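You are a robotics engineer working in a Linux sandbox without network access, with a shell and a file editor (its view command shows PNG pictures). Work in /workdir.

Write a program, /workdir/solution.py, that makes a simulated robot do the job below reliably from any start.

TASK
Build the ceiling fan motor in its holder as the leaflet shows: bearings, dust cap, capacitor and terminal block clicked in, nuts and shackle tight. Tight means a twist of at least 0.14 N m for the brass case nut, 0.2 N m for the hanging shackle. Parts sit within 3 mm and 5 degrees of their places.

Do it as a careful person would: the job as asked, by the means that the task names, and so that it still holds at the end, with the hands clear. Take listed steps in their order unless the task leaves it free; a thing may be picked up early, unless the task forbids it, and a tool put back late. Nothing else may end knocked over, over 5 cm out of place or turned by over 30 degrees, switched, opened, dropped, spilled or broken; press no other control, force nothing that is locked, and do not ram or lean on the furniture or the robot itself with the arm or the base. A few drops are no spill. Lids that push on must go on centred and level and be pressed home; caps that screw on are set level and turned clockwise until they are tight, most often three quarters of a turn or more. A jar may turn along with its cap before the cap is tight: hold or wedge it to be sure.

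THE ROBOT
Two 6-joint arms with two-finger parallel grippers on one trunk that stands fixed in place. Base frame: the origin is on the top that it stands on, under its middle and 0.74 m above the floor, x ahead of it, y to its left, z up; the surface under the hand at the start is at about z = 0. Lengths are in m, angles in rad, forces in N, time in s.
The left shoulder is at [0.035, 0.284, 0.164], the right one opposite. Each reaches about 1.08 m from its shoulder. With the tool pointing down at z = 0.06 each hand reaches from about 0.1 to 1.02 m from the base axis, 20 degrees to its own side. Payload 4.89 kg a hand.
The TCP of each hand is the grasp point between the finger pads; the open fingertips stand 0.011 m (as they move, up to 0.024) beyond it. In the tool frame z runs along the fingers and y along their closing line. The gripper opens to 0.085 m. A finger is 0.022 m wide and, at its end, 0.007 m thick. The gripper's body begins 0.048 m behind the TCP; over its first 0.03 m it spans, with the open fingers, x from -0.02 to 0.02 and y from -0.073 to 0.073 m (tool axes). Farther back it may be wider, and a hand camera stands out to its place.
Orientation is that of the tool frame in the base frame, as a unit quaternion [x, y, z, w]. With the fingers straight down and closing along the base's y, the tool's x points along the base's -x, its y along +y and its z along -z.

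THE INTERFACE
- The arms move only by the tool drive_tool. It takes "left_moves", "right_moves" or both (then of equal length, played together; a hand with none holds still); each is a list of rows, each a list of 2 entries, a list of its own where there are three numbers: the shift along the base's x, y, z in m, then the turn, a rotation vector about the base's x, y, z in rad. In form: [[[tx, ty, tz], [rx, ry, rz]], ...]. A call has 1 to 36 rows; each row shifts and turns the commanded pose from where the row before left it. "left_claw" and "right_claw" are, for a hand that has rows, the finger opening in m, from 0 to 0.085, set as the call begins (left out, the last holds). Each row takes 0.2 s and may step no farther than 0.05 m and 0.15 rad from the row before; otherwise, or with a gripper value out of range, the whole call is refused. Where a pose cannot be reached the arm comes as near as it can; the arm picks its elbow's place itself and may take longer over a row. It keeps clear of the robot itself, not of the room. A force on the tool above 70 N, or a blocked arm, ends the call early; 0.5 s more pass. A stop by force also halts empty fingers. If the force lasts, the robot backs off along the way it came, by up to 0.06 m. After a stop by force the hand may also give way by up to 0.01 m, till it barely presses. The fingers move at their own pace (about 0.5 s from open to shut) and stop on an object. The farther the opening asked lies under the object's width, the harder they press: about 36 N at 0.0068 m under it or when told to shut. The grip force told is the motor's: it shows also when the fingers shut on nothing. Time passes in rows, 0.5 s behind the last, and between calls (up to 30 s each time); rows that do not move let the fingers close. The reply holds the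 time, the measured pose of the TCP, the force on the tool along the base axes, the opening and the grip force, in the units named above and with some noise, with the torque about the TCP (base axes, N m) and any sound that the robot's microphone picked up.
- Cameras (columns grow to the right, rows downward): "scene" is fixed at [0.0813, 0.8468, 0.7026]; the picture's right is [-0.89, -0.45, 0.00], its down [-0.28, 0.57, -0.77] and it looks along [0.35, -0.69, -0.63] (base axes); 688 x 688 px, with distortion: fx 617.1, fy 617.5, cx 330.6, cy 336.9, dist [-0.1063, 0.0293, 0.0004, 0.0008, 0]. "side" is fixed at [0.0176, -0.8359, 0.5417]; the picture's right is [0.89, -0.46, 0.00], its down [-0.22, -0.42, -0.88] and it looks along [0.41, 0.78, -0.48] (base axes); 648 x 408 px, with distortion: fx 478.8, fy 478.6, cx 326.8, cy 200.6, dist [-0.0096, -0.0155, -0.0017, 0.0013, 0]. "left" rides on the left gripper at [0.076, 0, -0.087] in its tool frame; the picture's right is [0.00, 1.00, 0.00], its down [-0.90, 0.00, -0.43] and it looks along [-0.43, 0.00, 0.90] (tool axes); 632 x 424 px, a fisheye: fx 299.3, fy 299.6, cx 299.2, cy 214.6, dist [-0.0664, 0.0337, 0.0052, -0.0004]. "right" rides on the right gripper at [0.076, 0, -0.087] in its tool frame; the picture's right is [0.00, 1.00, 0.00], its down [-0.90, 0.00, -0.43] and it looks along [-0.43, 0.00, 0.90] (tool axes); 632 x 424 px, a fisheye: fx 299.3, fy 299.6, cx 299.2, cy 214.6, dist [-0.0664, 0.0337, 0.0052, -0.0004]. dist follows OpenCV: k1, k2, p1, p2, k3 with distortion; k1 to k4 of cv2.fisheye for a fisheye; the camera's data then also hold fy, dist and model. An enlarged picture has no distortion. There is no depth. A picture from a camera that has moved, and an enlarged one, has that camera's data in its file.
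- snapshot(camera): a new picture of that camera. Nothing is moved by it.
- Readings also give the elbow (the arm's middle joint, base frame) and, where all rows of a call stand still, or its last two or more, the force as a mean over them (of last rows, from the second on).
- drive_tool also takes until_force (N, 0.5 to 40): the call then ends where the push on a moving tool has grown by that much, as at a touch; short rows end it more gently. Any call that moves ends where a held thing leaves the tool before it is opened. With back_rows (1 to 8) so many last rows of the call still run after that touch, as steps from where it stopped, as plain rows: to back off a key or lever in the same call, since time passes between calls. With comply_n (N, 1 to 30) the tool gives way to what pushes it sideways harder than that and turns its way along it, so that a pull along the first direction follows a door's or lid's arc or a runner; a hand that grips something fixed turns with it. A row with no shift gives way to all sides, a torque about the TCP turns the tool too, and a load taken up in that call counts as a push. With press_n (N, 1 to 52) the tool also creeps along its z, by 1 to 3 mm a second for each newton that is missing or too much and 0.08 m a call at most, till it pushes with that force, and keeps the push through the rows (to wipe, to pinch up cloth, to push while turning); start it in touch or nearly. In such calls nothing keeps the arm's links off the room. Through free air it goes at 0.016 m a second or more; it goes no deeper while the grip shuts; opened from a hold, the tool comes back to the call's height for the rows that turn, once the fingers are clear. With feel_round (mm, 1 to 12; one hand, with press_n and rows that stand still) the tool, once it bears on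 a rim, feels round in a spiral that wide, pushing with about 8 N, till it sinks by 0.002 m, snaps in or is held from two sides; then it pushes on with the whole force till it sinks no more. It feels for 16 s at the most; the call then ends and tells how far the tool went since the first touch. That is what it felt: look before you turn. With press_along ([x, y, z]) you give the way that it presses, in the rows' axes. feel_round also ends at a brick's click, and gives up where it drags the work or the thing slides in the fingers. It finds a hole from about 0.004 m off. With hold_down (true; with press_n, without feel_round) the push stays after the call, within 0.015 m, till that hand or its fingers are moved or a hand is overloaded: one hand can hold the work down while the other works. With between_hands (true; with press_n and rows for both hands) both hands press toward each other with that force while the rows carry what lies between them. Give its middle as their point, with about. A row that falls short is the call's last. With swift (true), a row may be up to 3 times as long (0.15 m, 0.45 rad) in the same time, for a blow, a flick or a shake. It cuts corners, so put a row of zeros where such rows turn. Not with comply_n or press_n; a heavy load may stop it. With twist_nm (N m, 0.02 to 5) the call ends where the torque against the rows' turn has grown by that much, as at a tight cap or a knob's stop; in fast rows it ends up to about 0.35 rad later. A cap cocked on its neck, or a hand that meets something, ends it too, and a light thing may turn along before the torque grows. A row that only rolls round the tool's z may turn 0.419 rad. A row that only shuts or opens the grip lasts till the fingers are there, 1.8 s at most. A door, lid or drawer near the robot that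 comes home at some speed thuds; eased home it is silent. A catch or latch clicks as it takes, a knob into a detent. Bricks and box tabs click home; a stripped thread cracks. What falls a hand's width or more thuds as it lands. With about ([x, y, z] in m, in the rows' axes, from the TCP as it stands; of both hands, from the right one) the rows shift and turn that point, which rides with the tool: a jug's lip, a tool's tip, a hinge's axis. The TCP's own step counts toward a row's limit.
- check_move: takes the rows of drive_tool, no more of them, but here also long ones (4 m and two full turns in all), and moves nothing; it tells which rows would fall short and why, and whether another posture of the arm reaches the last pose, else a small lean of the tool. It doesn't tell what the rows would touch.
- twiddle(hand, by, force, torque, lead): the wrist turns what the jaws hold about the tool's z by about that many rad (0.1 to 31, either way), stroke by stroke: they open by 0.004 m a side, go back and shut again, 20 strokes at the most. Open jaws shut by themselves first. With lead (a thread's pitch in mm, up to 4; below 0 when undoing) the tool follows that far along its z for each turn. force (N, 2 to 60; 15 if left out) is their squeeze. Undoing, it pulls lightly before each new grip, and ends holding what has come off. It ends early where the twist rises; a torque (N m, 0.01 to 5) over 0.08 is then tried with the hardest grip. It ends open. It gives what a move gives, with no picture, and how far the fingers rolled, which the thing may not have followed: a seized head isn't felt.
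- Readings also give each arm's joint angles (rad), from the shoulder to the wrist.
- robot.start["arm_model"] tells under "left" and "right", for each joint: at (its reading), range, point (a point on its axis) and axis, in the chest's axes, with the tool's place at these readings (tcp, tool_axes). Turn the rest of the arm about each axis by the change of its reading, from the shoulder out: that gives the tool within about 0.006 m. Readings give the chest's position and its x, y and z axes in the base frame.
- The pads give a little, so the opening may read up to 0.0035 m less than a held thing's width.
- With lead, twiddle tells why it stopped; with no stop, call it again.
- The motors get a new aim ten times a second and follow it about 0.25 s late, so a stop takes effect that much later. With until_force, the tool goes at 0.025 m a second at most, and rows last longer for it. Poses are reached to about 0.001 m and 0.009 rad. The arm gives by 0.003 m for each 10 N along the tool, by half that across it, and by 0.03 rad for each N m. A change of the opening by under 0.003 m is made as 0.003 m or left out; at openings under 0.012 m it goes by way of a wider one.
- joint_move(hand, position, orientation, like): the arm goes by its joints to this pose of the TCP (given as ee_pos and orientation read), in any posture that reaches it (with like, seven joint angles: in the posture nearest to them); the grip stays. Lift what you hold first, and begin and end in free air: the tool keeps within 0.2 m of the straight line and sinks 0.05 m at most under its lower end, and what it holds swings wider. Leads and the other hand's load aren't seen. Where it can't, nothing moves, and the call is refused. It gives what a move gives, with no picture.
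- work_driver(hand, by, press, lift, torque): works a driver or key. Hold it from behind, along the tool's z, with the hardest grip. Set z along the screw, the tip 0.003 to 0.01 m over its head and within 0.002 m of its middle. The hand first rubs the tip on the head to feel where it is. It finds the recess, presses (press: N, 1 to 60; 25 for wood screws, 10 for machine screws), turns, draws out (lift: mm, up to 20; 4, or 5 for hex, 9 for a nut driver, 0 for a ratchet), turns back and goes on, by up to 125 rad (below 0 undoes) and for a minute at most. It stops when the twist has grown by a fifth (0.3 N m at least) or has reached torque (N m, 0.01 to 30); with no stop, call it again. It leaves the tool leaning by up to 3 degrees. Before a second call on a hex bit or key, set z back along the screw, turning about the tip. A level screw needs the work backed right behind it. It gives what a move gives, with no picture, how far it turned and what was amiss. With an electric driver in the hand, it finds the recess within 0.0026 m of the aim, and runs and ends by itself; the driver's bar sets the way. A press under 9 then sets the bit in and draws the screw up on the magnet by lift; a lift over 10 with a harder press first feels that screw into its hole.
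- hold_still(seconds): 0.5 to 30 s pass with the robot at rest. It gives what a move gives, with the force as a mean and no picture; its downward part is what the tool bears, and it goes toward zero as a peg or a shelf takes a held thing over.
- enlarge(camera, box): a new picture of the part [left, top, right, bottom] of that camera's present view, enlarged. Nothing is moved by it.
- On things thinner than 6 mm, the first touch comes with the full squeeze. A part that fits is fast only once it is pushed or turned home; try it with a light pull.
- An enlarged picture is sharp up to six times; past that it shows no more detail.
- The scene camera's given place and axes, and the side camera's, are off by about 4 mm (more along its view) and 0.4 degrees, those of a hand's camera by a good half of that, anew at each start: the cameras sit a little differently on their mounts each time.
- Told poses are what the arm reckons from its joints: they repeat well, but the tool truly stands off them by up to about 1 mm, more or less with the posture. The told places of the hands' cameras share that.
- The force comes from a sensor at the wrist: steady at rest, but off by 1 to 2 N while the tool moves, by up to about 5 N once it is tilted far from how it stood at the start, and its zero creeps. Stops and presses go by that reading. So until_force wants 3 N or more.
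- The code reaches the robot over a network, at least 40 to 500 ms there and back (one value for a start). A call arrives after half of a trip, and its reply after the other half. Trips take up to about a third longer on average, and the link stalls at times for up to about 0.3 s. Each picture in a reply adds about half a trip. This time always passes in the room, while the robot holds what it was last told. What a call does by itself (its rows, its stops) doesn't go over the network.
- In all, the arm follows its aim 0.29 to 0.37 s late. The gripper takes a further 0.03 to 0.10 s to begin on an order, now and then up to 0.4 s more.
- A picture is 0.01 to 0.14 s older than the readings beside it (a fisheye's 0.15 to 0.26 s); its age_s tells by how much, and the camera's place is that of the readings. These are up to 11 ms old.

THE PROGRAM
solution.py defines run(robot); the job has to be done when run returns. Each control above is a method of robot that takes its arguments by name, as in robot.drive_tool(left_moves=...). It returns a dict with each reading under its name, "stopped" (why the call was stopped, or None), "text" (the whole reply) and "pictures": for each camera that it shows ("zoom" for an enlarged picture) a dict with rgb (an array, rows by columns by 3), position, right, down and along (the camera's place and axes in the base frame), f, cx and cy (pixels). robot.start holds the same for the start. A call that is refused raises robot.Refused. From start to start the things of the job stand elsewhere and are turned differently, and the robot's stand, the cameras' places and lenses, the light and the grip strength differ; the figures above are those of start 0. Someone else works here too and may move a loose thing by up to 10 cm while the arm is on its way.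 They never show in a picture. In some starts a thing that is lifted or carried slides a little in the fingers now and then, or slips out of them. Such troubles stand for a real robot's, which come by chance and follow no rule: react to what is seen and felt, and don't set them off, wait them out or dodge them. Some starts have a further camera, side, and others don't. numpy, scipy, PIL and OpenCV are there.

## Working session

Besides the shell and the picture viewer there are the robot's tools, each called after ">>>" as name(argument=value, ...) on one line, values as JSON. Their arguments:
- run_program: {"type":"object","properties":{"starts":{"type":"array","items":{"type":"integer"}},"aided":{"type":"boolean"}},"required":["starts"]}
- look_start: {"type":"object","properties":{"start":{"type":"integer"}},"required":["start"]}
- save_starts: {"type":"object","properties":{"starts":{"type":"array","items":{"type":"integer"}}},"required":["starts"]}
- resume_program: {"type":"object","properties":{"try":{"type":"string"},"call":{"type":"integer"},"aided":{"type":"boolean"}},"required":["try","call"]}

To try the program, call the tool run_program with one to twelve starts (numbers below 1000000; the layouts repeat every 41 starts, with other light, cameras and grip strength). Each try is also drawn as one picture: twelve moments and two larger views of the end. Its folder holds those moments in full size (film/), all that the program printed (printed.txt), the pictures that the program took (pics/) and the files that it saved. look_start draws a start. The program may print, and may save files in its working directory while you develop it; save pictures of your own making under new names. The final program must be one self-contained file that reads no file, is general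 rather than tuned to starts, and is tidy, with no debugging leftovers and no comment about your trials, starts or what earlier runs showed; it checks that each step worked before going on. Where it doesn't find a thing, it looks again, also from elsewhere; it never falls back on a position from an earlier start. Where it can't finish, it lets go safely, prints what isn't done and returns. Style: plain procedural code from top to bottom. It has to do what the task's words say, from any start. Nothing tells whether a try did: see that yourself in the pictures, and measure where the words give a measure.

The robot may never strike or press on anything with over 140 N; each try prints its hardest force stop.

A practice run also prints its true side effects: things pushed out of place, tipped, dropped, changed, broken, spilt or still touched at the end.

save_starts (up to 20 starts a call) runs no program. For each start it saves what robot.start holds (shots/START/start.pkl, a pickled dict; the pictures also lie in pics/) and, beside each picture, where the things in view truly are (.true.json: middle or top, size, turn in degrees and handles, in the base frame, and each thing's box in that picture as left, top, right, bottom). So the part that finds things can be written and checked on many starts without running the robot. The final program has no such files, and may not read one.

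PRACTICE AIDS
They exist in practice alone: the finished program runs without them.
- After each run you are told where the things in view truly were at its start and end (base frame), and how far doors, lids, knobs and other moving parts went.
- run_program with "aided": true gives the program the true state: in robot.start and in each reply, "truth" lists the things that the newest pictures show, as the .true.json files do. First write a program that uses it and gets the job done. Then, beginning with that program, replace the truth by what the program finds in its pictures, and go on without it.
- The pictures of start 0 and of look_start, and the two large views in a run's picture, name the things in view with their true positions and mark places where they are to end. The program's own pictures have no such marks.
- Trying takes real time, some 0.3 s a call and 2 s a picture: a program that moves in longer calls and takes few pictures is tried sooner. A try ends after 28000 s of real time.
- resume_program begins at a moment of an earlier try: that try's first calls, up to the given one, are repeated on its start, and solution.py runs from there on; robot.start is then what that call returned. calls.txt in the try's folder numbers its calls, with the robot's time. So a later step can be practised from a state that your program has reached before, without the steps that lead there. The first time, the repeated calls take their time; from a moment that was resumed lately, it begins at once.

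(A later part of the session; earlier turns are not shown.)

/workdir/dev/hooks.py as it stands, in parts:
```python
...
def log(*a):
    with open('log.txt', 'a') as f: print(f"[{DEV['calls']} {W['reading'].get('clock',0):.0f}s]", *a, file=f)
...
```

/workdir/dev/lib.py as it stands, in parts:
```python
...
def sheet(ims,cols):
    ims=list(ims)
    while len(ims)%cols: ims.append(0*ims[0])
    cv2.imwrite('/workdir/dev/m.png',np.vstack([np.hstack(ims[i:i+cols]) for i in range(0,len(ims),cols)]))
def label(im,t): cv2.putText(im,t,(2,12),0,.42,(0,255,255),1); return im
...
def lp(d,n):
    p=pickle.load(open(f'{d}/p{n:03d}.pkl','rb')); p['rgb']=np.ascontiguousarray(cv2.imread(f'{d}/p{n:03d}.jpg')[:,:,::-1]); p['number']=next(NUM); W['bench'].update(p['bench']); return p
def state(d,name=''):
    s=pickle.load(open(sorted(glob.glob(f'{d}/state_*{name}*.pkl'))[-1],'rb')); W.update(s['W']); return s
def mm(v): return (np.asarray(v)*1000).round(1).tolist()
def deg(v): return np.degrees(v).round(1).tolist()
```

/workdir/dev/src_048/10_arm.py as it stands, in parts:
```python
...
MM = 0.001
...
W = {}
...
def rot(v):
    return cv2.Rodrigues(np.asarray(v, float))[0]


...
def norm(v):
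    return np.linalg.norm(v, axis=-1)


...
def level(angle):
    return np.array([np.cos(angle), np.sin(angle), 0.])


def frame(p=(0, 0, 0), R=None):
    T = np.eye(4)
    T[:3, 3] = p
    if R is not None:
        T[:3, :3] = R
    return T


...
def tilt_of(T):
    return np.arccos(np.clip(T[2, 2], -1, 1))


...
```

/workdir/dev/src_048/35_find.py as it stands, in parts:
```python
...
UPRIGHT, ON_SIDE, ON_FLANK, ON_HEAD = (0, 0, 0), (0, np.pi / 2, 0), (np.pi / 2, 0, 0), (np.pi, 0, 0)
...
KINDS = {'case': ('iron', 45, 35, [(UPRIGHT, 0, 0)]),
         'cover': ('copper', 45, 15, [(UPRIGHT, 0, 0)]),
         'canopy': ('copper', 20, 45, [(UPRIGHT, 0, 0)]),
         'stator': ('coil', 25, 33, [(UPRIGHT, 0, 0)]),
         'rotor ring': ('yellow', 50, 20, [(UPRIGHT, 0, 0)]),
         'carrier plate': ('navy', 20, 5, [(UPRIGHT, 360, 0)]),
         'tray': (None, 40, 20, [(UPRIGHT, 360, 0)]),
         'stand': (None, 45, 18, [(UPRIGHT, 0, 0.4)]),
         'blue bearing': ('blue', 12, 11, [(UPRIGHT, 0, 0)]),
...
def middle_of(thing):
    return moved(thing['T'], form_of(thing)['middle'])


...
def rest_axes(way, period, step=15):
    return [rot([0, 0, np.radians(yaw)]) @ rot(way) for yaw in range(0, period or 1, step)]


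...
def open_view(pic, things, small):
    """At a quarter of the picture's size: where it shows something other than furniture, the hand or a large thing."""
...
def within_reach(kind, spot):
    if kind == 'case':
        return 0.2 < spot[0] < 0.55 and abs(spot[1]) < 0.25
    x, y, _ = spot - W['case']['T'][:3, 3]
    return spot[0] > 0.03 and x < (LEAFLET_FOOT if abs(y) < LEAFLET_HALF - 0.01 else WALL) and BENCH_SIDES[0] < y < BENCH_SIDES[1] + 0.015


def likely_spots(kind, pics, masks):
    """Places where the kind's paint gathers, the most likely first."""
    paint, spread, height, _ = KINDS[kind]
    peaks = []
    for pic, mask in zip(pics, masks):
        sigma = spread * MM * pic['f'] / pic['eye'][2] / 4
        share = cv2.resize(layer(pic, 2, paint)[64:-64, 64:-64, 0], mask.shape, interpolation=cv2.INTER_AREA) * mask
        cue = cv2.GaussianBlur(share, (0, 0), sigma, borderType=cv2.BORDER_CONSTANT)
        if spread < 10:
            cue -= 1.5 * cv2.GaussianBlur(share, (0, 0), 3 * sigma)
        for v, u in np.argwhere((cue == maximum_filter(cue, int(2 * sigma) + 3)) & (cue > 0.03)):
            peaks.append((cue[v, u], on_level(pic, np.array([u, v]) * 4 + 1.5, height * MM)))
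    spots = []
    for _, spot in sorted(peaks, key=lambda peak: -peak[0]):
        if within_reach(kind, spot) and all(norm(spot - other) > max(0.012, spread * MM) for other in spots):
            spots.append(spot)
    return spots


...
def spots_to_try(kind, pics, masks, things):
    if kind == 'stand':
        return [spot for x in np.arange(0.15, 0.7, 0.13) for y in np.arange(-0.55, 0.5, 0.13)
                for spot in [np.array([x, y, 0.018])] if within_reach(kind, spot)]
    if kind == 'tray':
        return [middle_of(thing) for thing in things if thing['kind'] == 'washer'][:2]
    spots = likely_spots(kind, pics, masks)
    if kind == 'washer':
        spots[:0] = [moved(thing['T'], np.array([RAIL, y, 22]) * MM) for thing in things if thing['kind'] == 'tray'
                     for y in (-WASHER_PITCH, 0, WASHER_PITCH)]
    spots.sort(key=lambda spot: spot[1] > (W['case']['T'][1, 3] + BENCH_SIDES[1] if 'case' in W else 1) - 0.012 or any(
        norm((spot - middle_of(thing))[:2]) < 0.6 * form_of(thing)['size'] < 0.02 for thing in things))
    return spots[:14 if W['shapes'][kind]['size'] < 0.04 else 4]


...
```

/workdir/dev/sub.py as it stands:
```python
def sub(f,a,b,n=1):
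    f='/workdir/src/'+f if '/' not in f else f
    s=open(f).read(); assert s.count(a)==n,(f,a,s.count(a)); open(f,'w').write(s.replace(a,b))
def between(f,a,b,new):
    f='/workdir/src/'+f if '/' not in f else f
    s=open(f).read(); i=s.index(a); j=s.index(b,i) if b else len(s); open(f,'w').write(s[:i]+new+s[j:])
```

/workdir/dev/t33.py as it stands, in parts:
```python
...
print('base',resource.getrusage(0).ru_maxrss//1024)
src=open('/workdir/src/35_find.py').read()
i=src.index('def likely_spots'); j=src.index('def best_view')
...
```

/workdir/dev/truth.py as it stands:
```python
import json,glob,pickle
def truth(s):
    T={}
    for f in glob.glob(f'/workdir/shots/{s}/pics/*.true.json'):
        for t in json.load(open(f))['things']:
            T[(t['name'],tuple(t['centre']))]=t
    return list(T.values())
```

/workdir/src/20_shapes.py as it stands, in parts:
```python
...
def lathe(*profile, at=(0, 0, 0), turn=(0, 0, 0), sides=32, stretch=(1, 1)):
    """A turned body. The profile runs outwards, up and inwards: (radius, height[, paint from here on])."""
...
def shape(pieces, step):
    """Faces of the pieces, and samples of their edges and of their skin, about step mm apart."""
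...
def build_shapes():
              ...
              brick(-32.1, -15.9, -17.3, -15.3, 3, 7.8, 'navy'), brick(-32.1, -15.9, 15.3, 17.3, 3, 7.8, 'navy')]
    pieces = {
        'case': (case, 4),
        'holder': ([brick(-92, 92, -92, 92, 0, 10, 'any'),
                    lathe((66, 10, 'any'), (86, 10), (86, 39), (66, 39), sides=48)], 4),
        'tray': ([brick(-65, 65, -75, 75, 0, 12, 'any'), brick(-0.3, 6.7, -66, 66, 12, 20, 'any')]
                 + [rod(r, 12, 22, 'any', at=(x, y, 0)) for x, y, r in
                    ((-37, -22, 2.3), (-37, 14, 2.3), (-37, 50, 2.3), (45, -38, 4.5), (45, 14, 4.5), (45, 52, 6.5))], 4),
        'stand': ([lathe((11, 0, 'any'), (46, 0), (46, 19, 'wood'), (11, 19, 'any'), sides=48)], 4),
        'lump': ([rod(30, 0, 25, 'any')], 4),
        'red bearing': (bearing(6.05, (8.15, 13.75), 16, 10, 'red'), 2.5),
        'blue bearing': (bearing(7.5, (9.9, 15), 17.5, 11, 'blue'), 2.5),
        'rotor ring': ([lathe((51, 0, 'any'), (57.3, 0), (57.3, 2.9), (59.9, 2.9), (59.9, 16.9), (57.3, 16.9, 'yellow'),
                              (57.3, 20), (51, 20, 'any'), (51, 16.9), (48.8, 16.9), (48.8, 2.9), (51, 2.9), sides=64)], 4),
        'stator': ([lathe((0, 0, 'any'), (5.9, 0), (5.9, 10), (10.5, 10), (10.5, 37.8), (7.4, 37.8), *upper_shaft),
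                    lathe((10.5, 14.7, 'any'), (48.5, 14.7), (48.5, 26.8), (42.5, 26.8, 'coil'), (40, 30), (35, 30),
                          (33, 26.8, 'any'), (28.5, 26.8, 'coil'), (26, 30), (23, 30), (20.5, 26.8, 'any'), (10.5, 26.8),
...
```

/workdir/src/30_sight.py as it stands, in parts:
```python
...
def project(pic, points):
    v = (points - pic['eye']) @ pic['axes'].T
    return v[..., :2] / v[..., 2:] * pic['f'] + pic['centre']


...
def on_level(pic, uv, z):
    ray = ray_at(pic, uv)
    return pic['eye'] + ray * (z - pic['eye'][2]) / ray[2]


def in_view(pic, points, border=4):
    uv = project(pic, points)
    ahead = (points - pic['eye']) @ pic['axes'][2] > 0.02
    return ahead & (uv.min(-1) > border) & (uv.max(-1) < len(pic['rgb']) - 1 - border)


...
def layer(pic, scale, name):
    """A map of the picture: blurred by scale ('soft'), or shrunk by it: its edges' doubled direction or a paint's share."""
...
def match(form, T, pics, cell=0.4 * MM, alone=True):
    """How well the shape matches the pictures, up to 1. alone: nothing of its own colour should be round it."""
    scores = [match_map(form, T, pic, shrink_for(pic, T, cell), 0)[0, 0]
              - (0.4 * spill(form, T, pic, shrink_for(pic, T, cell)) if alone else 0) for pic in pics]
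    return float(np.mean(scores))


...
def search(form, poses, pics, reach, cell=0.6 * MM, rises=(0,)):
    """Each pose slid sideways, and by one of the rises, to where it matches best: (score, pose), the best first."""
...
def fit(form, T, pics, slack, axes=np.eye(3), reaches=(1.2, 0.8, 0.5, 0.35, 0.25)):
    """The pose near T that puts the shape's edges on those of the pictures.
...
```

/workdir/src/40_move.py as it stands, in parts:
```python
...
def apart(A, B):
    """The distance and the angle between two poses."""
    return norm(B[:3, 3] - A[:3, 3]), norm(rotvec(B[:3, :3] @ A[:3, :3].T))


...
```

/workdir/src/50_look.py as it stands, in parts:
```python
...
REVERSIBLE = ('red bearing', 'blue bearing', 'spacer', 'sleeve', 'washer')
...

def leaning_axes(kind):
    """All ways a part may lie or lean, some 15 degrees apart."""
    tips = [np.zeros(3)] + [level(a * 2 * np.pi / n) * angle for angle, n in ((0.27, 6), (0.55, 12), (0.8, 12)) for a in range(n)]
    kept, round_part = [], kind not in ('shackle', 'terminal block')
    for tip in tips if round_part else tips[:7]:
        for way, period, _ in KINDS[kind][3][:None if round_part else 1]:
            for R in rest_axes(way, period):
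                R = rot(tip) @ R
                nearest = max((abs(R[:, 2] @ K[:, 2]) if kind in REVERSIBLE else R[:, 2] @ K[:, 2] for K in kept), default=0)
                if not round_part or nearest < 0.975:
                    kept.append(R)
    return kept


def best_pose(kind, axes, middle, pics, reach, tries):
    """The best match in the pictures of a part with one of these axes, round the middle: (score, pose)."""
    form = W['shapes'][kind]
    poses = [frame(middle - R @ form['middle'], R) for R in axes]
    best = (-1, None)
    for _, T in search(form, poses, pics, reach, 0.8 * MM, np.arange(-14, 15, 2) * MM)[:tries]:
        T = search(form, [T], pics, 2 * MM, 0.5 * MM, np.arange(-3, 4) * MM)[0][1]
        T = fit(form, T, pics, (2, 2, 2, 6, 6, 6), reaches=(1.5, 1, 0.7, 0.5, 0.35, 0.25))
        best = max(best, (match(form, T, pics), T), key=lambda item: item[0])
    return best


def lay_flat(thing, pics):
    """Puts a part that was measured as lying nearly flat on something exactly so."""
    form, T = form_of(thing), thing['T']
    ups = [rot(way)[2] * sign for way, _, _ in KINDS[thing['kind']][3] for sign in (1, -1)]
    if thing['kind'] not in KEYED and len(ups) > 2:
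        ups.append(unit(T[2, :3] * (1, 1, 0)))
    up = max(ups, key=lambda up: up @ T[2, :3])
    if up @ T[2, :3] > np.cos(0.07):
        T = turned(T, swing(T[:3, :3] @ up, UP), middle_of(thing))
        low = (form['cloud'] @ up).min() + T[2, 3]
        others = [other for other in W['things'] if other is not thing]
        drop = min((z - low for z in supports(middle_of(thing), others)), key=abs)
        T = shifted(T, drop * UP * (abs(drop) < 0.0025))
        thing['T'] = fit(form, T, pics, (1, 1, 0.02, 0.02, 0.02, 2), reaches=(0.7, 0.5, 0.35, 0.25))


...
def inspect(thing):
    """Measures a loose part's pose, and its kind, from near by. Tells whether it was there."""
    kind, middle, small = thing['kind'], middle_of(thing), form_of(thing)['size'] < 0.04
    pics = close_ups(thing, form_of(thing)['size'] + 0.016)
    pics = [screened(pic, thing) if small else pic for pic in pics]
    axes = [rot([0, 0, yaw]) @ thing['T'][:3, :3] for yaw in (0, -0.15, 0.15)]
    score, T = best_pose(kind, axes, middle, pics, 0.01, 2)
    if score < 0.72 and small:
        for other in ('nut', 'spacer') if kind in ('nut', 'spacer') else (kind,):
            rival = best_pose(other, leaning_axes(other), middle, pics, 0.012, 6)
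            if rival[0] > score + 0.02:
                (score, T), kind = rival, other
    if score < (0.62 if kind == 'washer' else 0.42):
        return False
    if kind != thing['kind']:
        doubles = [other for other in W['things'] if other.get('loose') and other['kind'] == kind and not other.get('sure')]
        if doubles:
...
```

```bash
cd /workdir && python3 - <<'E'
import glob,re,collections,numpy as np
S=collections.defaultdict(list)
for f in sorted(glob.glob('runs/04[78]_start*/log.txt')+glob.glob('runs/051_start*/log.txt')):
    for l in open(f):
        m=re.search(r"\] inspect (.*?) -> (.*?) p(\d+) ([-\d.]+) .*tilt ([\d.]+) ?(true-est \[(.*)\])?",l)
        if m and m[2]!='NOT THERE':
            e=np.linalg.norm([float(x) for x in m[7].split(',')]) if m[7] else -1
            S[m[2]].append((float(m[4]),round(e,1),f[5:-8].replace('_start','_'),m[3]))
for k,v in S.items():
    v.sort(); print(k,len(v),'median',v[len(v)//2][0],v[:6])
E
cat dev/lib.py dev/show.py
```

```text
red bearing 56 median 0.9 [(0.8, np.float64(0.6), '048_15', '023'), (0.81, np.float64(0.4), '047_11', '023'), (0.81, np.float64(1.3), '047_4', '023'), (0.82, np.float64(0.3), '051_42', '023'), (0.84, np.float64(0.4), '048_11', '023'), (0.86, np.float64(0.9), '048_42', '027')]
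rotor ring 38 median 0.84 [(0.45, np.float64(9.0), '051_51', '044'), (0.73, np.float64(0.6), '051_53', '035'), (0.77, np.float64(0.4), '051_43', '031'), (0.8, np.float64(0.9), '048_17', '031'), (0.81, np.float64(1.3), '047_7', '037'), (0.82, np.float64(1.0), '051_49', '031')]
stator 34 median 0.61 [(0.55, np.float64(0.6), '047_12', '043'), (0.56, np.float64(0.7), '048_15', '045'), (0.56, np.float64(1.2), '047_2', '039'), (0.57, np.float64(0.6), '048_17', '039'), (0.57, np.float64(0.8), '048_5', '039'), (0.57, np.float64(1.2), '047_14', '039')]
spacer 51 median 0.84 [(0.73, np.float64(0.4), '048_6', '051'), (0.74, np.float64(0.6), '051_48', '025'), (0.75, np.float64(0.5), '051_47', '051'), (0.76, np.float64(1.2), '048_8', '047'), (0.78, np.float64(0.8), '048_9', '072'), (0.78, np.float64(1.0), '047_7', '025')]
cover 36 median 0.76 [(0.63, np.float64(2.4), '048_42', '073'), (0.7, np.float64(0.7), '051_43', '063'), (0.71, np.float64(1.0), '048_17', '055'), (0.73, np.float64(0.9), '047_14', '055'), (0.74, np.float64(0.9), '051_50', '071'), (0.74, np.float64(1.0), '047_4', '055')]
washer 159 median 0.9 [(0.8, np.float64(1.2), '051_53', '139'), (0.81, np.float64(1.8), '047_11', '079'), (0.84, np.float64(0.9), '051_44', '093'), (0.84, np.float64(1.3), '051_42', '093'), (0.85, np.float64(0.7), '047_2', '076'), (0.85, np.float64(1.3), '051_42', '097')]
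nut 201 median 0.73 [(0.63, np.float64(0.4), '048_6', '103'), (0.63, np.float64(0.6), '047_11', '107'), (0.64, np.float64(0.6), '048_15', '117'), (0.64, np.float64(1.0), '047_4', '091'), (0.66, np.float64(0.4), '048_3', '103'), (0.66, np.float64(0.5), '048_6', '115')]
blue bearing 30 median 0.92 [(0.88, np.float64(0.5), '047_4', '123'), (0.88, np.float64(0.6), '047_12', '145'), (0.88, np.float64(0.8), '048_17', '127'), (0.88, np.float64(1.0), '047_19', '131'), (0.89, np.float64(0.6), '047_9', '163'), (0.89, np.float64(0.7), '047_14', '089')]
dust cap 28 median 0.86 [(0.82, np.float64(0.3), '047_19', '139'), (0.82, np.float64(1.5), '048_10', '127'), (0.84, np.float64(0.6), '048_11', '143'), (0.85, np.float64(0.6), '048_0', '141'), (0.85, np.float64(0.6), '048_5', '139'), (0.85, np.float64(0.6), '048_6', '135')]
carrier plate 24 median 0.8 [(0.74, np.float64(0.7), '047_7', '169'), (0.74, np.float64(0.9), '048_10', '155'), (0.75, np.float64(0.5), '048_3', '139'), (0.77, np.float64(0.4), '047_14', '163'), (0.78, np.float64(0.2), '048_5', '147'), (0.78, np.float64(0.5), '048_8', '163')]
terminal block 34 median 0.72 [(0.47, -1, '048_0', '200'), (0.65, -1, '048_0', '190'), (0.66, -1, '047_19', '163'), (0.66, -1, '047_2', '162'), (0.68, -1, '047_18', '167'), (0.68, -1, '048_0', '161')]
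capacitor 42 median 0.85 [(0.75, -1, '047_18', '175'), (0.76, -1, '047_14', '183'), (0.77, -1, '047_1', '193'), (0.8, -1, '047_19', '171'), (0.8, -1, '048_0', '207'), (0.8, -1, '048_3', '159')]
canopy 24 median 0.69 [(0.64, np.float64(1.2), '048_3', '179'), (0.65, np.float64(0.9), '048_6', '179'), (0.66, np.float64(0.4), '047_7', '201'), (0.66, np.float64(0.9), '048_0', '223'), (0.67, np.float64(0.7), '048_5', '179'), (0.68, np.float64(0.1), '047_14', '199')]
sleeve 26 median 0.82 [(0.65, np.float64(1.4), '048_15', '183'), (0.76, np.float64(0.5), '047_14', '191'), (0.77, np.float64(0.9), '048_0', '215'), (0.77, np.float64(1.0), '048_5', '171'), (0.78, np.float64(0.6), '048_8', '201'), (0.79, np.float64(0.7), '048_42', '219')]
shackle 65 median 0.63 [(0.42, -1, '048_17', '189'), (0.53, -1, '047_2', '202'), (0.53, -1, '047_4', '191'), (0.53, -1, '048_8', '221'), (0.56, -1, '047_13', '217'), (0.56, -1, '047_19', '203')]
import os; os.environ["OPENBLAS_NUM_THREADS"]="1"; import cv2; cv2.setNumThreads(1)
import glob, json, time, os, sys, pickle
for f in sorted(glob.glob('/workdir/src/*.py')): exec(compile(open(f).read(), f, 'exec'))
W['shapes']=SH=build_shapes(); W['bench']={}; W['layers']={}; import itertools; NUM=itertools.count(100000)
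def load(f,hand=None):
    c=json.load(open(f[:-4]+'.json')); rgb=np.ascontiguousarray(cv2.imread(f)[:,:,::-1])
    hand=hand or ('left' if 'left' in f else 'right')
    return dict(rgb=rgb,eye=np.array(c['position']),axes=np.array([c['right'],c['down'],c['along']]),f=c['f'],centre=np.array([c['cx'],c['cy']]),screens=[],number=next(NUM),hand=hand,name=f)
def overlay(form,T,pic,size=420,crop=True):
    _,uv,n,l=outline(form,T,pic,3000)
    c=project(pic,moved(T,form['middle'])); r=form['size']*1.15*pic['f']/norm(moved(T,form['middle'])-pic['eye'])
    if not crop: c=np.array([316,316.]); r=316
    k=size/2/r; im=cv2.warpAffine(pic['rgb'][:,:,::-1].copy(),np.array([[k,0,size/2-k*c[0]],[0,k,size/2-k*c[1]]]),(size,size),flags=2)
    im=(255*(im/255.)**.75).astype(np.uint8)
    for p in (uv-c)*k+size/2: cv2.circle(im,(int(p[0]*8),int(p[1]*8)),6,(0,255,0),-1,cv2.LINE_AA,3)
    return im
def sheet(ims,cols):
    ims=list(ims)
    while len(ims)%cols: ims.append(0*ims[0])
    cv2.imwrite('/workdir/dev/m.png',np.vstack([np.hstack(ims[i:i+cols]) for i in range(0,len(ims),cols)]))
def label(im,t): cv2.putText(im,t,(2,12),0,.42,(0,255,255),1); return im
sys.path.insert(0,'/workdir/dev')
from truth import truth
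NAMES={'bright rotor ring':'rotor ring','rewound stator':'stator','brass spacer':'spacer','small copper-brown cover':'cover','case washer':'washer','blue carrier plate':'carrier plate','black rubber sleeve':'sleeve','copper-brown canopy':'canopy','red-sealed bearing':'red bearing','brass case nut':'nut','blue-sealed bearing':'blue bearing','steel dust cap':'dust cap'}
def survey_dir(s): return '/workdir/runs/007_start0' if s==0 else f'/workdir/runs/008_start{s}'
def lp(d,n):
    p=pickle.load(open(f'{d}/p{n:03d}.pkl','rb')); p['rgb']=np.ascontiguousarray(cv2.imread(f'{d}/p{n:03d}.jpg')[:,:,::-1]); p['number']=next(NUM); W['bench'].update(p['bench']); return p
def state(d,name=''):
    s=pickle.load(open(sorted(glob.glob(f'{d}/state_*{name}*.pkl'))[-1],'rb')); W.update(s['W']); return s
def mm(v): return (np.asarray(v)*1000).round(1).tolist()
def deg(v): return np.degrees(v).round(1).tolist()
import sys,cv2,numpy as np
# show.py cols size start:n ... (run prefix in env R)
import os
cols,size=int(sys.argv[1]),int(sys.argv[2]); ims=[]
for a in sys.argv[3:]:
    s,n=a.split(':'); d=s if '_' in s else f"{os.environ.get('R','036')}_start{s}"
    im=cv2.imread(f'/workdir/runs/{d}/p{int(n):03d}.jpg'); im=(255*(cv2.resize(im,(size,size),interpolation=3)/255.)**.8).astype(np.uint8)
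    cv2.putText(im,a,(2,14),0,.5,(0,255,255),1); ims.append(im)
while len(ims)%cols: ims.append(0*ims[0])
cv2.imwrite('/workdir/dev/m.png',np.vstack([np.hstack(ims[i:i+cols]) for i in range(0,len(ims),cols)]))
```

```bash
cd /workdir && for s in 41 42 43 45 46 47 49 50; do echo "== $s"; grep -n "DROPPED\|GAVE UP\|found again\|found near\|inspect washer\|checkpoint" runs/051_start$s/log.txt | awk -F: '{$1="";print}' | cut -c1-170 | awk '/DROPPED/{buf=""} {buf=buf"\n"$0} /GAVE UP/{print buf; exit}' | head -14; done 2>&1 | cut -c1-150
```

```text
== 41

 [311 886s] DROPPED ('washer', 1) at 19 of 25 [350.6, 70.2, 222.5] case [365.6, 30.7]
 [315 902s] == checkpoint recovered real 925s cpu 52s
 [320 917s] inspect washer -> washer p101 0.93 [473.4, -75.1, 1.0] moved 0.7 tilt 0.0 true-est [-0.4, 0.1, -0.0]
 [337 964s] inspect washer -> washer p105 0.91 [438.3, -351.1, 21.0] moved 0.1 tilt 0.0 true-est [-0.3, 0.1, 0.0]
 [351 1007s] == checkpoint washer_in real 1030s cpu 54s
 [357 1016s] == checkpoint washer real 1042s cpu 54s
 [368 1053s] found again washer 0.42 [481.0, -250.1, 22.0]
 [376 1080s] found again washer 0.42 [260.3, -151.6, 12.0]
 [378 1084s] found again washer 0.42 [481.2, -250.2, 22.0]
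 [382 1091s] inspect washer -> NOT THERE p121 0.42 [481.2, -250.2, 22.0] moved 0.0 tilt 0.1 true-est [-42.2, 280.2, 28.0]
 [382 1091s] found again washer 0.26 [534.9, -374.4, 13.0]
 [386 1098s] inspect washer -> NOT THERE p123 0.26 [534.9, -374.4, 13.0] moved 0.0 tilt 0.0 true-est [-95.9, 404.4, 37.0]
 [389 1112s] found again washer 0.37 [262.9, -145.3, 12.0]
== 42

 [362 812s] DROPPED ('washer', 1) at 11 of 25 [450.5, -214.3, 229.4] case [364.3, -20.2]
 [365 818s] found near washer 0.46 [488.3, -470.3, 13.0]
 [365 818s] == checkpoint recovered real 843s cpu 46s
 [369 825s] inspect washer -> NOT THERE p115 0.46 [488.3, -470.3, 13.0] moved 0.0 tilt 0.1 true-est [-60.3, 115.3, 8.0]
 [371 828s] found near washer 0.42 [467.8, -305.5, 21.9]
 [375 833s] inspect washer -> washer p118 0.9 [428.7, -354.7, 21.4] moved 1.9 tilt 4.3 true-est [-0.7, -0.3, -0.4]
 [389 871s] == checkpoint washer_in real 902s cpu 48s
 [395 878s] == checkpoint washer real 911s cpu 48s
 [397 885s] found again washer 0.37 [472.1, -302.7, 22.0]
 [401 892s] found again washer 0.46 [470.2, -298.6, 21.9]
 [403 895s] found again washer 0.33 [169.6, -120.0, 12.0]
 [408 911s] found again washer 0.28 [169.9, -112.4, 12.0]
 [412 918s] found again washer 0.44 [471.2, -299.2, 21.9]
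== 43

 [366 769s] DROPPED ('washer', 2) at 7 of 12 [385.2, -167.0, 99.9] case [365.7, -19.9]
 [369 774s] found near washer 0.45 [472.8, -284.7, 22.9]
 [369 774s] == checkpoint recovered real 831s cpu 43s
 [373 780s] inspect washer -> NOT THERE p113 0.45 [472.8, -284.7, 22.9] moved 0.0 tilt 0.5 true-est [-78.8, 104.7, -5.9]
 [375 782s] found near washer 0.42 [476.0, -287.1, 23.0]
 [377 784s] found again washer 0.41 [477.9, -285.6, 23.0]
 [379 787s] found again washer 0.4 [477.5, -291.4, 23.0]
 [381 790s] found again washer 0.33 [120.0, -266.1, 13.0]
 [383 792s] found again washer 0.36 [159.1, -144.4, 12.0]
 [388 808s] found again washer 0.31 [158.0, -143.9, 12.0]
 [392 815s] found again washer 0.42 [477.9, -285.6, 23.0]
 [397 825s] inspect washer -> NOT THERE p124 0.42 [477.9, -285.6, 23.0] moved 0.0 tilt 0.1 true-est [-83.9, 105.6, -6.0]
 [397 825s] found again washer 0.33 [158.9, -141.8, 12.0]
== 45

 [303 719s] DROPPED ('washer', 1) at 12 of 23 [378.1, -176.9, 229.0] case [314.8, -70.1]
 [306 726s] found near washer 0.45 [413.5, -338.8, 22.9]
 [306 726s] == checkpoint recovered real 780s cpu 52s
 [310 731s] inspect washer -> NOT THERE p101 0.45 [413.5, -338.8, 22.9] moved 0.0 tilt 0.3 true-est [-26.5, 129.8, -5.9]
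 [312 734s] found near washer 0.43 [413.0, -340.6, 23.0]
 [316 738s] inspect washer -> NOT THERE p104 0.43 [413.0, -340.6, 23.0] moved 0.0 tilt 0.0 true-est [-26.0, 131.6, -6.0]
 [318 741s] found near washer 0.4 [413.3, -340.8, 23.0]
 [322 748s] inspect washer -> washer p107 0.93 [433.3, -78.3, 1.0] moved 1.0 tilt 0.0 true-est [0.7, 0.3, -0.0]
 [331 766s] == checkpoint recovered real 821s cpu 54s
 [335 772s] inspect washer -> washer p110 0.91 [429.2, -74.8, 1.0] moved 5.4 tilt 4.4 
 [343 790s] == checkpoint recovered real 844s cpu 54s
 [366 857s] inspect washer -> washer p121 0.92 [429.2, -74.8, 1.2] moved 0.8 tilt 4.2 
 [373 874s] == checkpoint recovered real 937s cpu 68s
== 46

 [331 782s] DROPPED ('washer', 2) at 18 of 33 [406.4, -280.8, 161.1] case [364.8, -120.6]
 [334 787s] found near washer 0.46 [502.8, -400.2, 21.9]
 [334 787s] == checkpoint recovered real 823s cpu 41s
 [338 793s] inspect washer -> NOT THERE p107 0.46 [502.8, -400.2, 21.9] moved 0.0 tilt 0.5 true-est [-87.8, 111.2, -4.9]
 [340 796s] found near washer 0.42 [506.9, -401.6, 21.9]
 [344 801s] inspect washer -> NOT THERE p110 0.42 [506.9, -401.6, 21.9] moved 0.0 tilt 0.1 true-est [-91.9, 112.6, -4.9]
 [346 805s] found near washer 0.42 [504.8, -400.8, 22.0]
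 [350 810s] inspect washer -> NOT THERE p113 0.42 [504.8, -400.8, 22.0] moved 0.0 tilt 0.0 true-est [-89.8, 111.8, -5.0]
 [352 814s] found near washer 0.42 [504.6, -400.7, 22.0]
 [354 816s] found again washer 0.45 [505.7, -399.3, 21.9]
 [356 819s] found again washer 0.47 [349.4, -411.1, 13.0]
 [358 822s] found again washer 0.34 [194.4, -515.5, 12.0]
 [360 825s] found again washer 0.26 [315.0, -401.2, 13.0]
== 47

 [294 701s] DROPPED ('washer', 1) at 37 of 49 [334.7, -126.4, 224.1] case [315.1, -118.8]
 [297 706s] == checkpoint recovered real 738s cpu 38s
 [301 712s] inspect washer -> washer p095 0.91 [350.4, -423.2, 21.0] moved 0.5 tilt 0.0 true-est [-0.4, 0.2, -0.0]
 [315 750s] == checkpoint washer_in real 785s cpu 39s
 [321 758s] == checkpoint washer real 795s cpu 39s
 [324 774s] found again washer 0.34 [104.6, -28.0, 12.0]
 [331 794s] found again washer 0.48 [392.8, -415.0, 23.0]
 [334 805s] found again washer 0.46 [235.8, -43.4, 11.0]
 [341 822s] found again washer 0.39 [395.7, -421.8, 23.0]
 [345 827s] inspect washer -> NOT THERE p111 0.39 [395.7, -421.8, 23.0] moved 0.0 tilt 0.1 true-est [-20.7, 262.8, 27.0]
 [345 827s] found again washer 0.25 [138.1, -240.1, 13.0]
 [349 834s] inspect washer -> NOT THERE p113 0.25 [138.1, -240.1, 13.0] moved 0.0 tilt 0.0 true-est [139.9, 184.1, 37.0]
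 [353 851s] found again washer 0.35 [106.5, -26.7, 12.0]
== 49

 [248 557s] DROPPED ('washer', 1) at 8 of 23 [448.6, -336.8, 221.9] case [364.4, -119.5]
 [251 564s] found near washer 0.93 [445.3, -361.8, 0.9]
 [251 564s] == checkpoint recovered real 627s cpu 36s
 [255 569s] inspect washer -> washer p083 0.93 [446.5, -361.5, 1.0] moved 1.2 tilt 0.0 true-est [0.5, -0.5, -0.0]
 [262 585s] == checkpoint recovered real 647s cpu 36s
 [266 591s] inspect washer -> washer p086 0.91 [451.3, -361.7, 1.0] moved 5.0 tilt 0.0 true-est [0.7, -0.3, -0.0]
 [274 610s] == checkpoint recovered real 667s cpu 37s
 [296 669s] inspect washer -> washer p097 0.94 [447.1, -363.1, 1.0] moved 1.2 tilt 0.0 true-est [0.9, 0.1, -0.0]
 [313 707s] inspect washer -> washer p101 0.92 [434.9, -451.6, 21.0] moved 0.8 tilt 0.0 true-est [1.1, -0.4, -0.0]
 [327 741s] == checkpoint washer_in real 802s cpu 53s
 [333 748s] == checkpoint washer real 811s cpu 53s
 [337 756s] inspect washer -> NOT THERE p109 0.48 [474.5, -396.3, 21.9] moved 0.0 tilt 0.2 true-est [-37.5, 11.3, -3.9]
 [339 760s] found near washer 0.42 [474.5, -397.4, 22.0]
== 50

 [332 777s] DROPPED ('washer', 1) at 16 of 23 [321.0, 40.8, 227.0] case [313.7, 30.4]
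 [336 792s] found near washer 0.27 [229.3, -53.9, 11.0]
 [336 792s] == checkpoint recovered real 853s cpu 44s
 [341 804s] inspect washer -> washer p103 0.91 [387.0, -337.2, 21.0] moved 0.7 tilt 0.0 true-est [1.0, -0.8, -0.0]
 [357 850s] == checkpoint washer_in real 917s cpu 46s
 [363 857s] == checkpoint washer real 928s cpu 46s
 [367 871s] found again washer 0.27 [112.8, -59.1, 13.0]
 [372 886s] found again washer 0.87 [375.2, -286.4, 21.0]
 [376 891s] inspect washer -> NOT THERE p114 0.87 [375.2, -286.4, 21.0] moved 0.0 tilt 0.1 true-est [-34.2, 295.4, 47.0]
 [378 895s] found again washer 0.45 [430.4, -236.5, 21.9]
 [381 906s] found again washer 0.48 [233.0, 106.2, 11.0]
 [383 908s] found again washer 0.3 [672.0, 474.9, 1.0]
 [388 921s] found again washer 0.41 [431.0, -237.0, 22.0]
```

```bash
cd /workdir && cat > dev/t60.py <<'E'
exec(open('/workdir/dev/lib.py').read())
CASES={41:((439,30,50),116,135),43:((394,-180,17),111,135),45:((387,-209,17),99,110),46:((415,-289,17),105,130),47:((375,-159,50),103,125),49:((437,-385,18),106,130),50:((341,9,68),110,130)}
ims=[]
for s,(p,a,b) in CASES.items():
    d=f'/workdir/runs/051_start{s}'; p=np.array(p)*MM; n=0
    for i in range(a,b):
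        try: pic=lp(d,i)
        except Exception: continue
        if in_view(pic,p,30) and pic['eye'][2]>0.33 and n<4:
            c=project(pic,p); r=0.04*pic['f']/norm(p-pic['eye']); k=140/r
            im=cv2.warpAffine(pic['rgb'][:,:,::-1].copy(),np.array([[k,0,140-k*c[0]],[0,k,140-k*c[1]]]),(280,280),flags=2)
            ims.append(label((255*(im/255.)**.75).astype(np.uint8),f'{s}:{i}')); n+=1
    while n<4: ims.append(np.zeros((280,280,3),np.uint8)); n+=1
ims=[im for k,im in enumerate(ims) if k%4<3]
sheet(ims,6)
E
python3 dev/t60.py
```

```text
(no output)
```

View /workdir/dev/m.png

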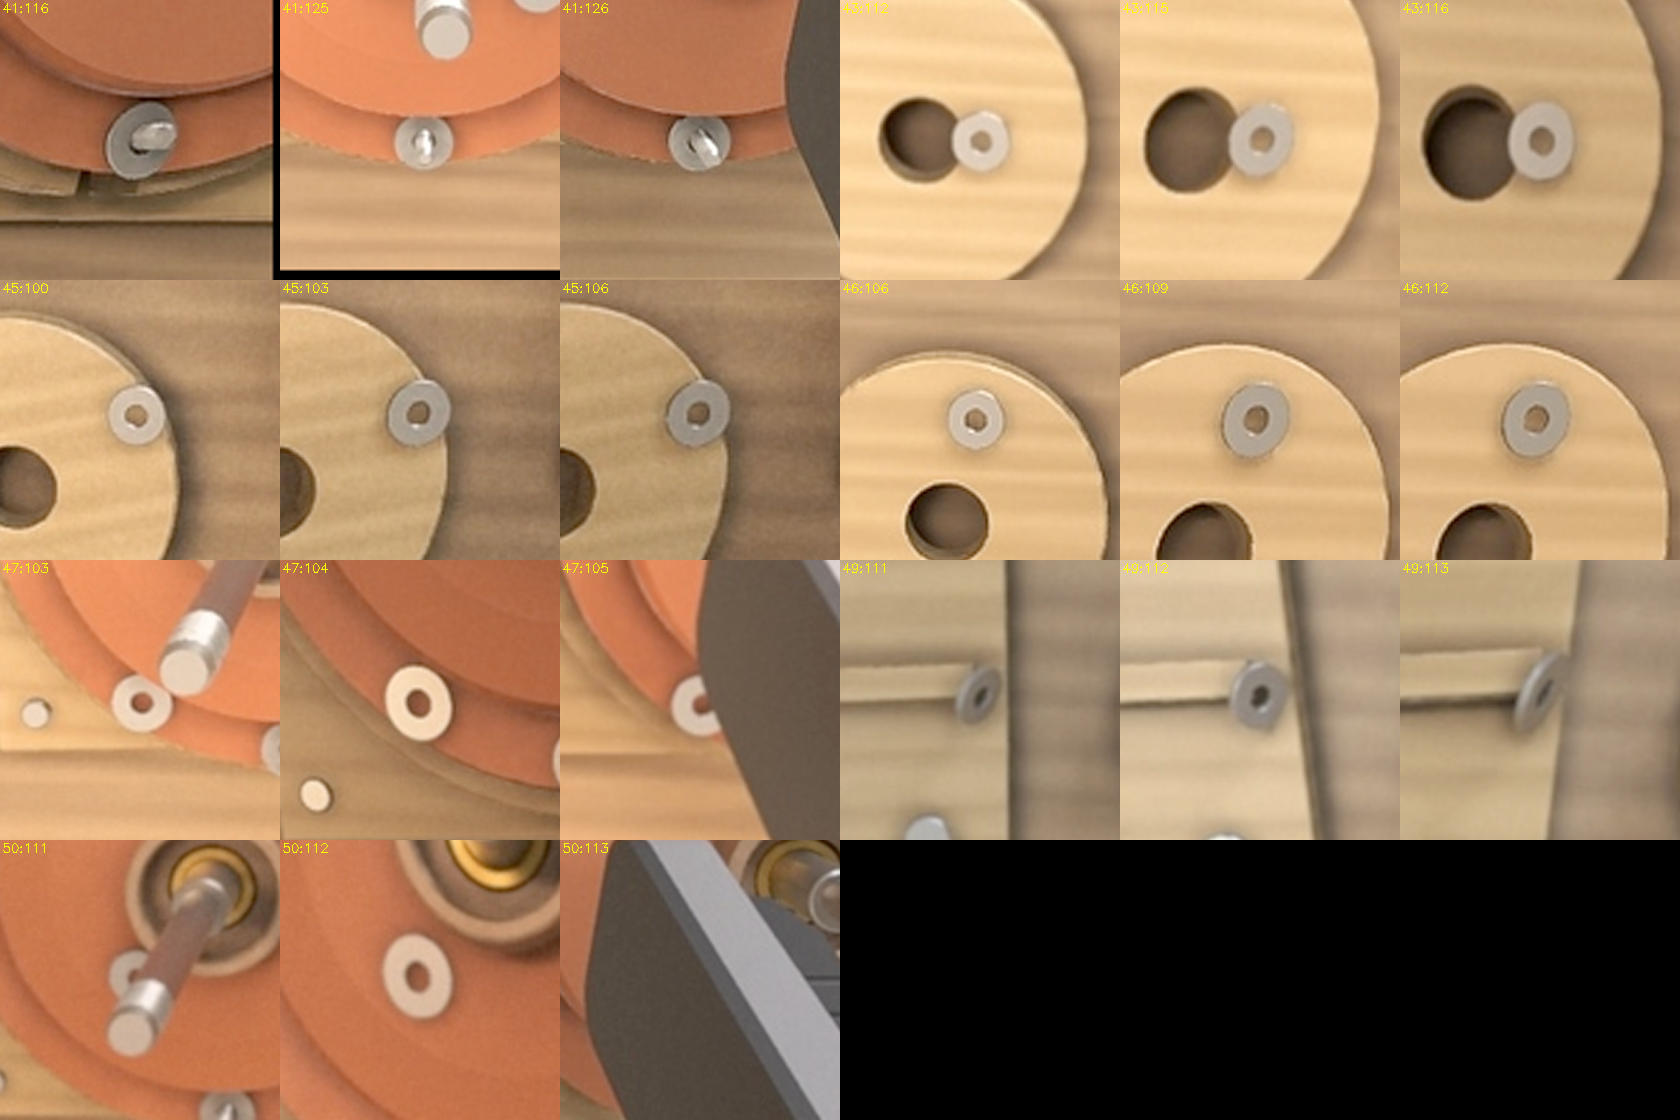

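```bash
cd /workdir && cp -r src dev/src_051 && sed -n 1,40p src/10_arm.py && cat dev/sub.py && cat > dev/ed60.py <<'E'
exec(open('/workdir/dev/sub.py').read())
F='/workdir/src/35_find.py'; L='/workdir/src/50_look.py'
sub('/workdir/src/20_shapes.py',"lathe((11, 0, 'any'), (46, 0), (46, 19, 'wood'), (11, 19, 'any'), sides=48)","lathe((11, 0, 'any'), (46, 0), (46, 16, 'wood'), (11, 16, 'any'), sides=48)")
sub(F,"'stand': (None, 45, 18,","'stand': (None, 45, 16,")
sub(F,"np.array([x, y, 0.018])","np.array([x, y, 0.016])")
sub(F,'''def likely_spots(kind, pics, masks):
    """Places where the kind's paint gathers, the most likely first."""
    paint, spread, height, _ = KINDS[kind]
    peaks = []
    for pic, mask in zip(pics, masks):
        sigma = spread * MM * pic['f'] / pic['eye'][2] / 4
        share = cv2.resize(layer(pic, 2, paint)[64:-64, 64:-64, 0], mask.shape, interpolation=cv2.INTER_AREA) * mask
        cue = cv2.GaussianBlur(share, (0, 0), sigma, borderType=cv2.BORDER_CONSTANT)
        if spread < 10:
            cue -= 1.5 * cv2.GaussianBlur(share, (0, 0), 3 * sigma)
        for v, u''','''def paint_cue(kind, pic, mask):
    """How thickly the kind's paint gathers round each pixel of the mask, and over how many pixels that is taken."""
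    paint, spread, _, _ = KINDS[kind]
    sigma = spread * MM * pic['f'] / pic['eye'][2] / 4
    share = cv2.resize(layer(pic, 2, paint)[64:-64, 64:-64, 0], mask.shape, interpolation=cv2.INTER_AREA) * mask
    cue = cv2.GaussianBlur(share, (0, 0), sigma, borderType=cv2.BORDER_CONSTANT)
    if spread < 10:
        cue -= 1.5 * cv2.GaussianBlur(share, (0, 0), 3 * sigma)
    return cue, sigma


def likely_spots(kind, pics, masks):
    """Places where the kind's paint gathers, the most likely first."""
    _, spread, height, _ = KINDS[kind]
    peaks = []
    for pic, mask in zip(pics, masks):
        cue, sigma = paint_cue(kind, pic, mask)
        for v, u''')
E
python3 dev/ed60.py; head -12 src/10_arm.py
```

```text
from itertools import product

import cv2
import numpy as np
from scipy.ndimage import maximum_filter
from scipy.spatial import cKDTree
from scipy.spatial.transform import Rotation

MM = 0.001
UP = np.array([0., 0., 1.])
HANDS = ('right', 'left')
OTHER = {'left': 'right', 'right': 'left'}
MIRROR = {'left': np.array([1., -1., 1.]), 'right': np.ones(3)}
SHOULDER = np.array([0.06, -0.42, 0.164])
JOINT_LOW = np.array([-2.9, -1.6, 0.2, -1.1, 0.45, -2.95])
JOINT_HIGH = np.array([2.9, 1.9, 2.8, 4.7, 2.7, 2.95])
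CAMERA_AT = np.array([0.0757, 0., -0.087])
CAMERA_AXES = Rotation.from_euler('zy', [90, -25.5], degrees=True).as_matrix()
STILL = [[0, 0, 0], [0, 0, 0]]

W = {}


class Trouble(Exception):
    """A step did not work."""


class Missing(Trouble):
    """A part is not where it was thought to be."""


class Lost(Exception):
    """The job cannot be finished."""


# ---------------------------------------------------------------- geometry

def rot(v):
    return cv2.Rodrigues(np.asarray(v, float))[0]

def sub(f,a,b,n=1):
    f='/workdir/src/'+f if '/' not in f else f
    s=open(f).read(); assert s.count(a)==n,(f,a,s.count(a)); open(f,'w').write(s.replace(a,b))
def between(f,a,b,new):
    f='/workdir/src/'+f if '/' not in f else f
    s=open(f).read(); i=s.index(a); j=s.index(b,i) if b else len(s); open(f,'w').write(s[:i]+new+s[j:])
from itertools import product

import cv2
import numpy as np
from scipy.ndimage import maximum_filter
from scipy.spatial import cKDTree
from scipy.spatial.transform import Rotation

MM = 0.001
UP = np.array([0., 0., 1.])
HANDS = ('right', 'left')
OTHER = {'left': 'right', 'right': 'left'}
```

```bash
cd /workdir && cat > dev/ed61.py <<'E'
exec(open('/workdir/dev/sub.py').read())
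L='50_look.py'
sub('10_arm.py',"from scipy.ndimage import maximum_filter","from scipy.ndimage import map_coordinates, maximum_filter")
between(L,"def leaning_axes(kind):","def lay_flat",'''def leaning_axes(kind):
    """All ways a part may lie or lean, some 15 degrees apart."""
    tips = [np.zeros(3)] + [level(a * 2 * np.pi / n) * angle for angle, n in ((0.27, 6), (0.55, 12), (0.8, 12)) for a in range(n)]
    kept, round_part = [], kind not in ('shackle', 'terminal block', 'carrier plate')
    ways = KINDS[kind][3] + [(ON_SIDE, 360, 0)] * (kind == 'canopy')
    for i, tip in enumerate(tips if round_part else tips[:7]):
        for way, period, _ in ways if round_part or i == 0 else ways[:1]:
            for R in rest_axes(way, period):
                R = rot(tip) @ R
                nearest = max((abs(R[:, 2] @ K[:, 2]) if kind in REVERSIBLE else R[:, 2] @ K[:, 2] for K in kept), default=0)
                if not round_part or nearest < 0.975:
                    kept.append(R)
    return kept


def best_pose(kind, axes, middle, pics, reach, tries):
    """The best match in the pictures of a part with one of these axes, round the middle: (score, pose)."""
    form = W['shapes'][kind]
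    poses = [frame(middle - R @ form['middle'], R) for R in axes]
    best, coarse = (-1, None), 2.5 if form['size'] > 0.04 and len(axes) > 3 else 1
    for _, T in search(form, poses, pics, reach, 0.8 * coarse * MM, np.arange(-14, 15, 2) * MM)[:tries]:
        for scale in sorted({coarse, 1}, reverse=True):
            T = search(form, [T], pics, 2 * scale * MM, 0.5 * scale * MM, np.arange(-3, 4) * scale * MM)[0][1]
            T = fit(form, T, pics, (2, 2, 2, 6, 6, 6), reaches=scale * np.array([1.5, 1, 0.7, 0.5, 0.35, 0.25]))
        best = max(best, (match(form, T, pics), T), key=lambda item: item[0])
    return best


def strays(kind, pics):
    """Matches for a part that leans or lies on top of things, at places where the pictures agree that its paint gathers."""
    spread, (x, y, _) = KINDS[kind][1] * MM, on_level(pics[0], np.array(pics[0]['rgb'].shape[:2]) / 2, 0)
    grid = np.moveaxis(np.mgrid[x - 0.2:x + 0.2:0.003, y - 0.2:y + 0.2:0.003, 0.008:0.14:0.018], 0, -1)
    cue = np.sort([map_coordinates(paint_cue(kind, pic, open_view(pic, [], False))[0], (project(pic, grid).T[::-1] - 1.5) / 4,
                                   order=1).T for pic in pics], 0)[:2].mean(0)
    small, span = W['shapes'][kind]['size'] < 0.04, int(spread / 0.002) + 3
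    peaks = (cue == maximum_filter(cue, (span, span, 5 if small else 1))) & (cue > 0.02)
    spots, axes, found = grid[peaks][np.argsort(-cue[peaks])], leaning_axes(kind), []
    for spot in [spot for spot in spots if within_reach(kind, spot)][:20 if small else 8]:
        views = [pic for pic in pics if in_view(pic, spot, 20)]
        if len(views) > 1:
            score, T = best_pose(kind, axes, spot, views, 0.004 + spread, 3)
            found.append(dict(kind=kind, T=T, score=score))
    return found


''')
sub(L,'''    if score < 0.72 and small:
''','''    if score < (0.72 if small else 0.6):
''')
E
python3 dev/ed61.py
cat > dev/t61.py <<'E'
exec(open('/workdir/dev/lib.py').read())
def log(*a): pass
CASES={43:('washer',(394,-180,17),111,135),45:('washer',(387,-209,17),99,110),46:('washer',(415,-289,17),105,130),47:('washer',(375,-159,50),103,125),49:('washer',(437,-385,18),106,130),50:('washer',(341,9,68),110,130),51:('rotor ring',(311,-25,50),45,80)}
ims=[]
for s,(kind,p,a,b) in CASES.items():
    if len(sys.argv)>1 and str(s) not in sys.argv[1:]: continue
    d=f'/workdir/runs/051_start{s}'; p=np.array(p)*MM; pics=[]
    state(d,'survey'); W['shapes']=SH; W['layers']={}
    for i in range(a,b):
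        try: pic=lp(d,i)
        except Exception: continue
        if in_view(pic,p,30) and pic['eye'][2]>0.33 and all(norm(pic['eye']-q['eye'])>0.04 for q in pics): pics.append(pic)
    pics=sorted(pics,key=lambda q:norm((q['eye']-p)[:2]))[:3]
    t=time.time(); f=strays(kind,pics)
    print(s,[q['name'] for q in pics],[round(norm(q['eye']-pics[0]['eye']),2) for q in pics],len(f),round(time.time()-t,1),'s')
    for k,th in sorted(enumerate(f),key=lambda x:-x[1]['score'])[:5]: print('   ',k,round(th['score'],2),mm(middle_of(th)),deg(tilt_of(th['T'])),'<== TRUE' if norm(middle_of(th)-p)<0.006 else '')
E
python3 dev/t61.py
```

```text
43 ['p116', 'p112', 'p115'] [np.float64(0.0), np.float64(0.13), np.float64(0.1)] 19 5.0 s
    3 0.83 [394.1, -179.8, 17.1] 12.0 <== TRUE
    4 0.58 [603.1, -389.2, -1.3] 41.1 
    5 0.57 [608.6, -374.7, 6.5] 46.9 
    0 0.52 [529.8, -348.8, 16.4] 40.7 
    1 0.52 [529.8, -348.8, 16.4] 40.5 
45 ['p100', 'p103'] [np.float64(0.0), np.float64(0.16)] 8 1.7 s
    1 0.86 [385.2, -209.9, 17.3] 5.1 <== TRUE
    0 0.5 [415.1, -340.7, 15.8] 26.3 
    5 0.33 [366.2, -202.4, 118.2] 44.7 
    3 0.3 [374.4, -243.7, 117.4] 31.2 
    7 0.28 [394.0, -312.1, 90.0] 29.6 
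46 ['p116', 'p106', 'p109'] [np.float64(0.0), np.float64(0.1), np.float64(0.11)] 20 5.3 s
    1 0.81 [414.7, -290.3, 16.5] 14.7 <== TRUE
    2 0.56 [437.8, -120.9, 50.8] 2.6 
    3 0.56 [437.8, -120.7, 50.5] 3.3 
    9 0.52 [341.5, -392.9, 5.6] 55.3 
    0 0.49 [505.0, -402.2, 15.5] 39.0 
47 ['p117', 'p104', 'p115'] [np.float64(0.0), np.float64(0.08), np.float64(0.18)] 6 1.8 s
    3 0.78 [375.5, -159.5, 49.8] 5.8 <== TRUE
    0 0.54 [388.7, -120.1, 50.1] 8.8 
    1 0.34 [277.9, -58.0, 62.6] 41.6 
    4 0.26 [393.3, -35.3, 8.4] 43.2 
    5 0.18 [397.7, -151.1, 144.9] 33.9 
49 ['p111', 'p112', 'p127'] [np.float64(0.0), np.float64(0.11), np.float64(0.16)] 9 2.5 s
    2 0.51 [560.9, -377.7, -2.0] 47.9 
    0 0.51 [473.6, -398.5, 12.1] 43.3 
    7 0.36 [435.9, -385.1, 19.0] 50.1 <== TRUE
    1 0.32 [580.9, -378.9, 10.8] 49.7 
    3 0.29 [474.9, -488.7, 15.3] 52.9 
50 ['p125', 'p112', 'p126'] [np.float64(0.0), np.float64(0.13), np.float64(0.1)] 19 4.5 s
    2 0.8 [340.4, 8.9, 69.0] 13.1 <== TRUE
    11 0.55 [112.3, -63.2, -11.4] 56.0 
    0 0.52 [276.8, 93.7, 50.4] 1.5 
    7 0.51 [120.5, -61.2, 8.9] 52.0 
    10 0.51 [116.5, -74.2, -6.5] 48.7 
51 ['p065', 'p047', 'p046'] [np.float64(0.0), np.float64(0.13), np.float64(0.08)] 8 9.3 s
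    2 0.82 [309.6, -24.6, 50.4] 10.4 <== TRUE
    3 0.82 [309.5, -24.6, 50.7] 10.5 <== TRUE
    1 0.79 [309.9, -24.7, 48.0] 9.2 <== TRUE
    4 0.6 [310.3, -24.0, 52.5] 9.2 <== TRUE
    0 0.52 [310.0, -23.2, 34.5] 3.9 
```

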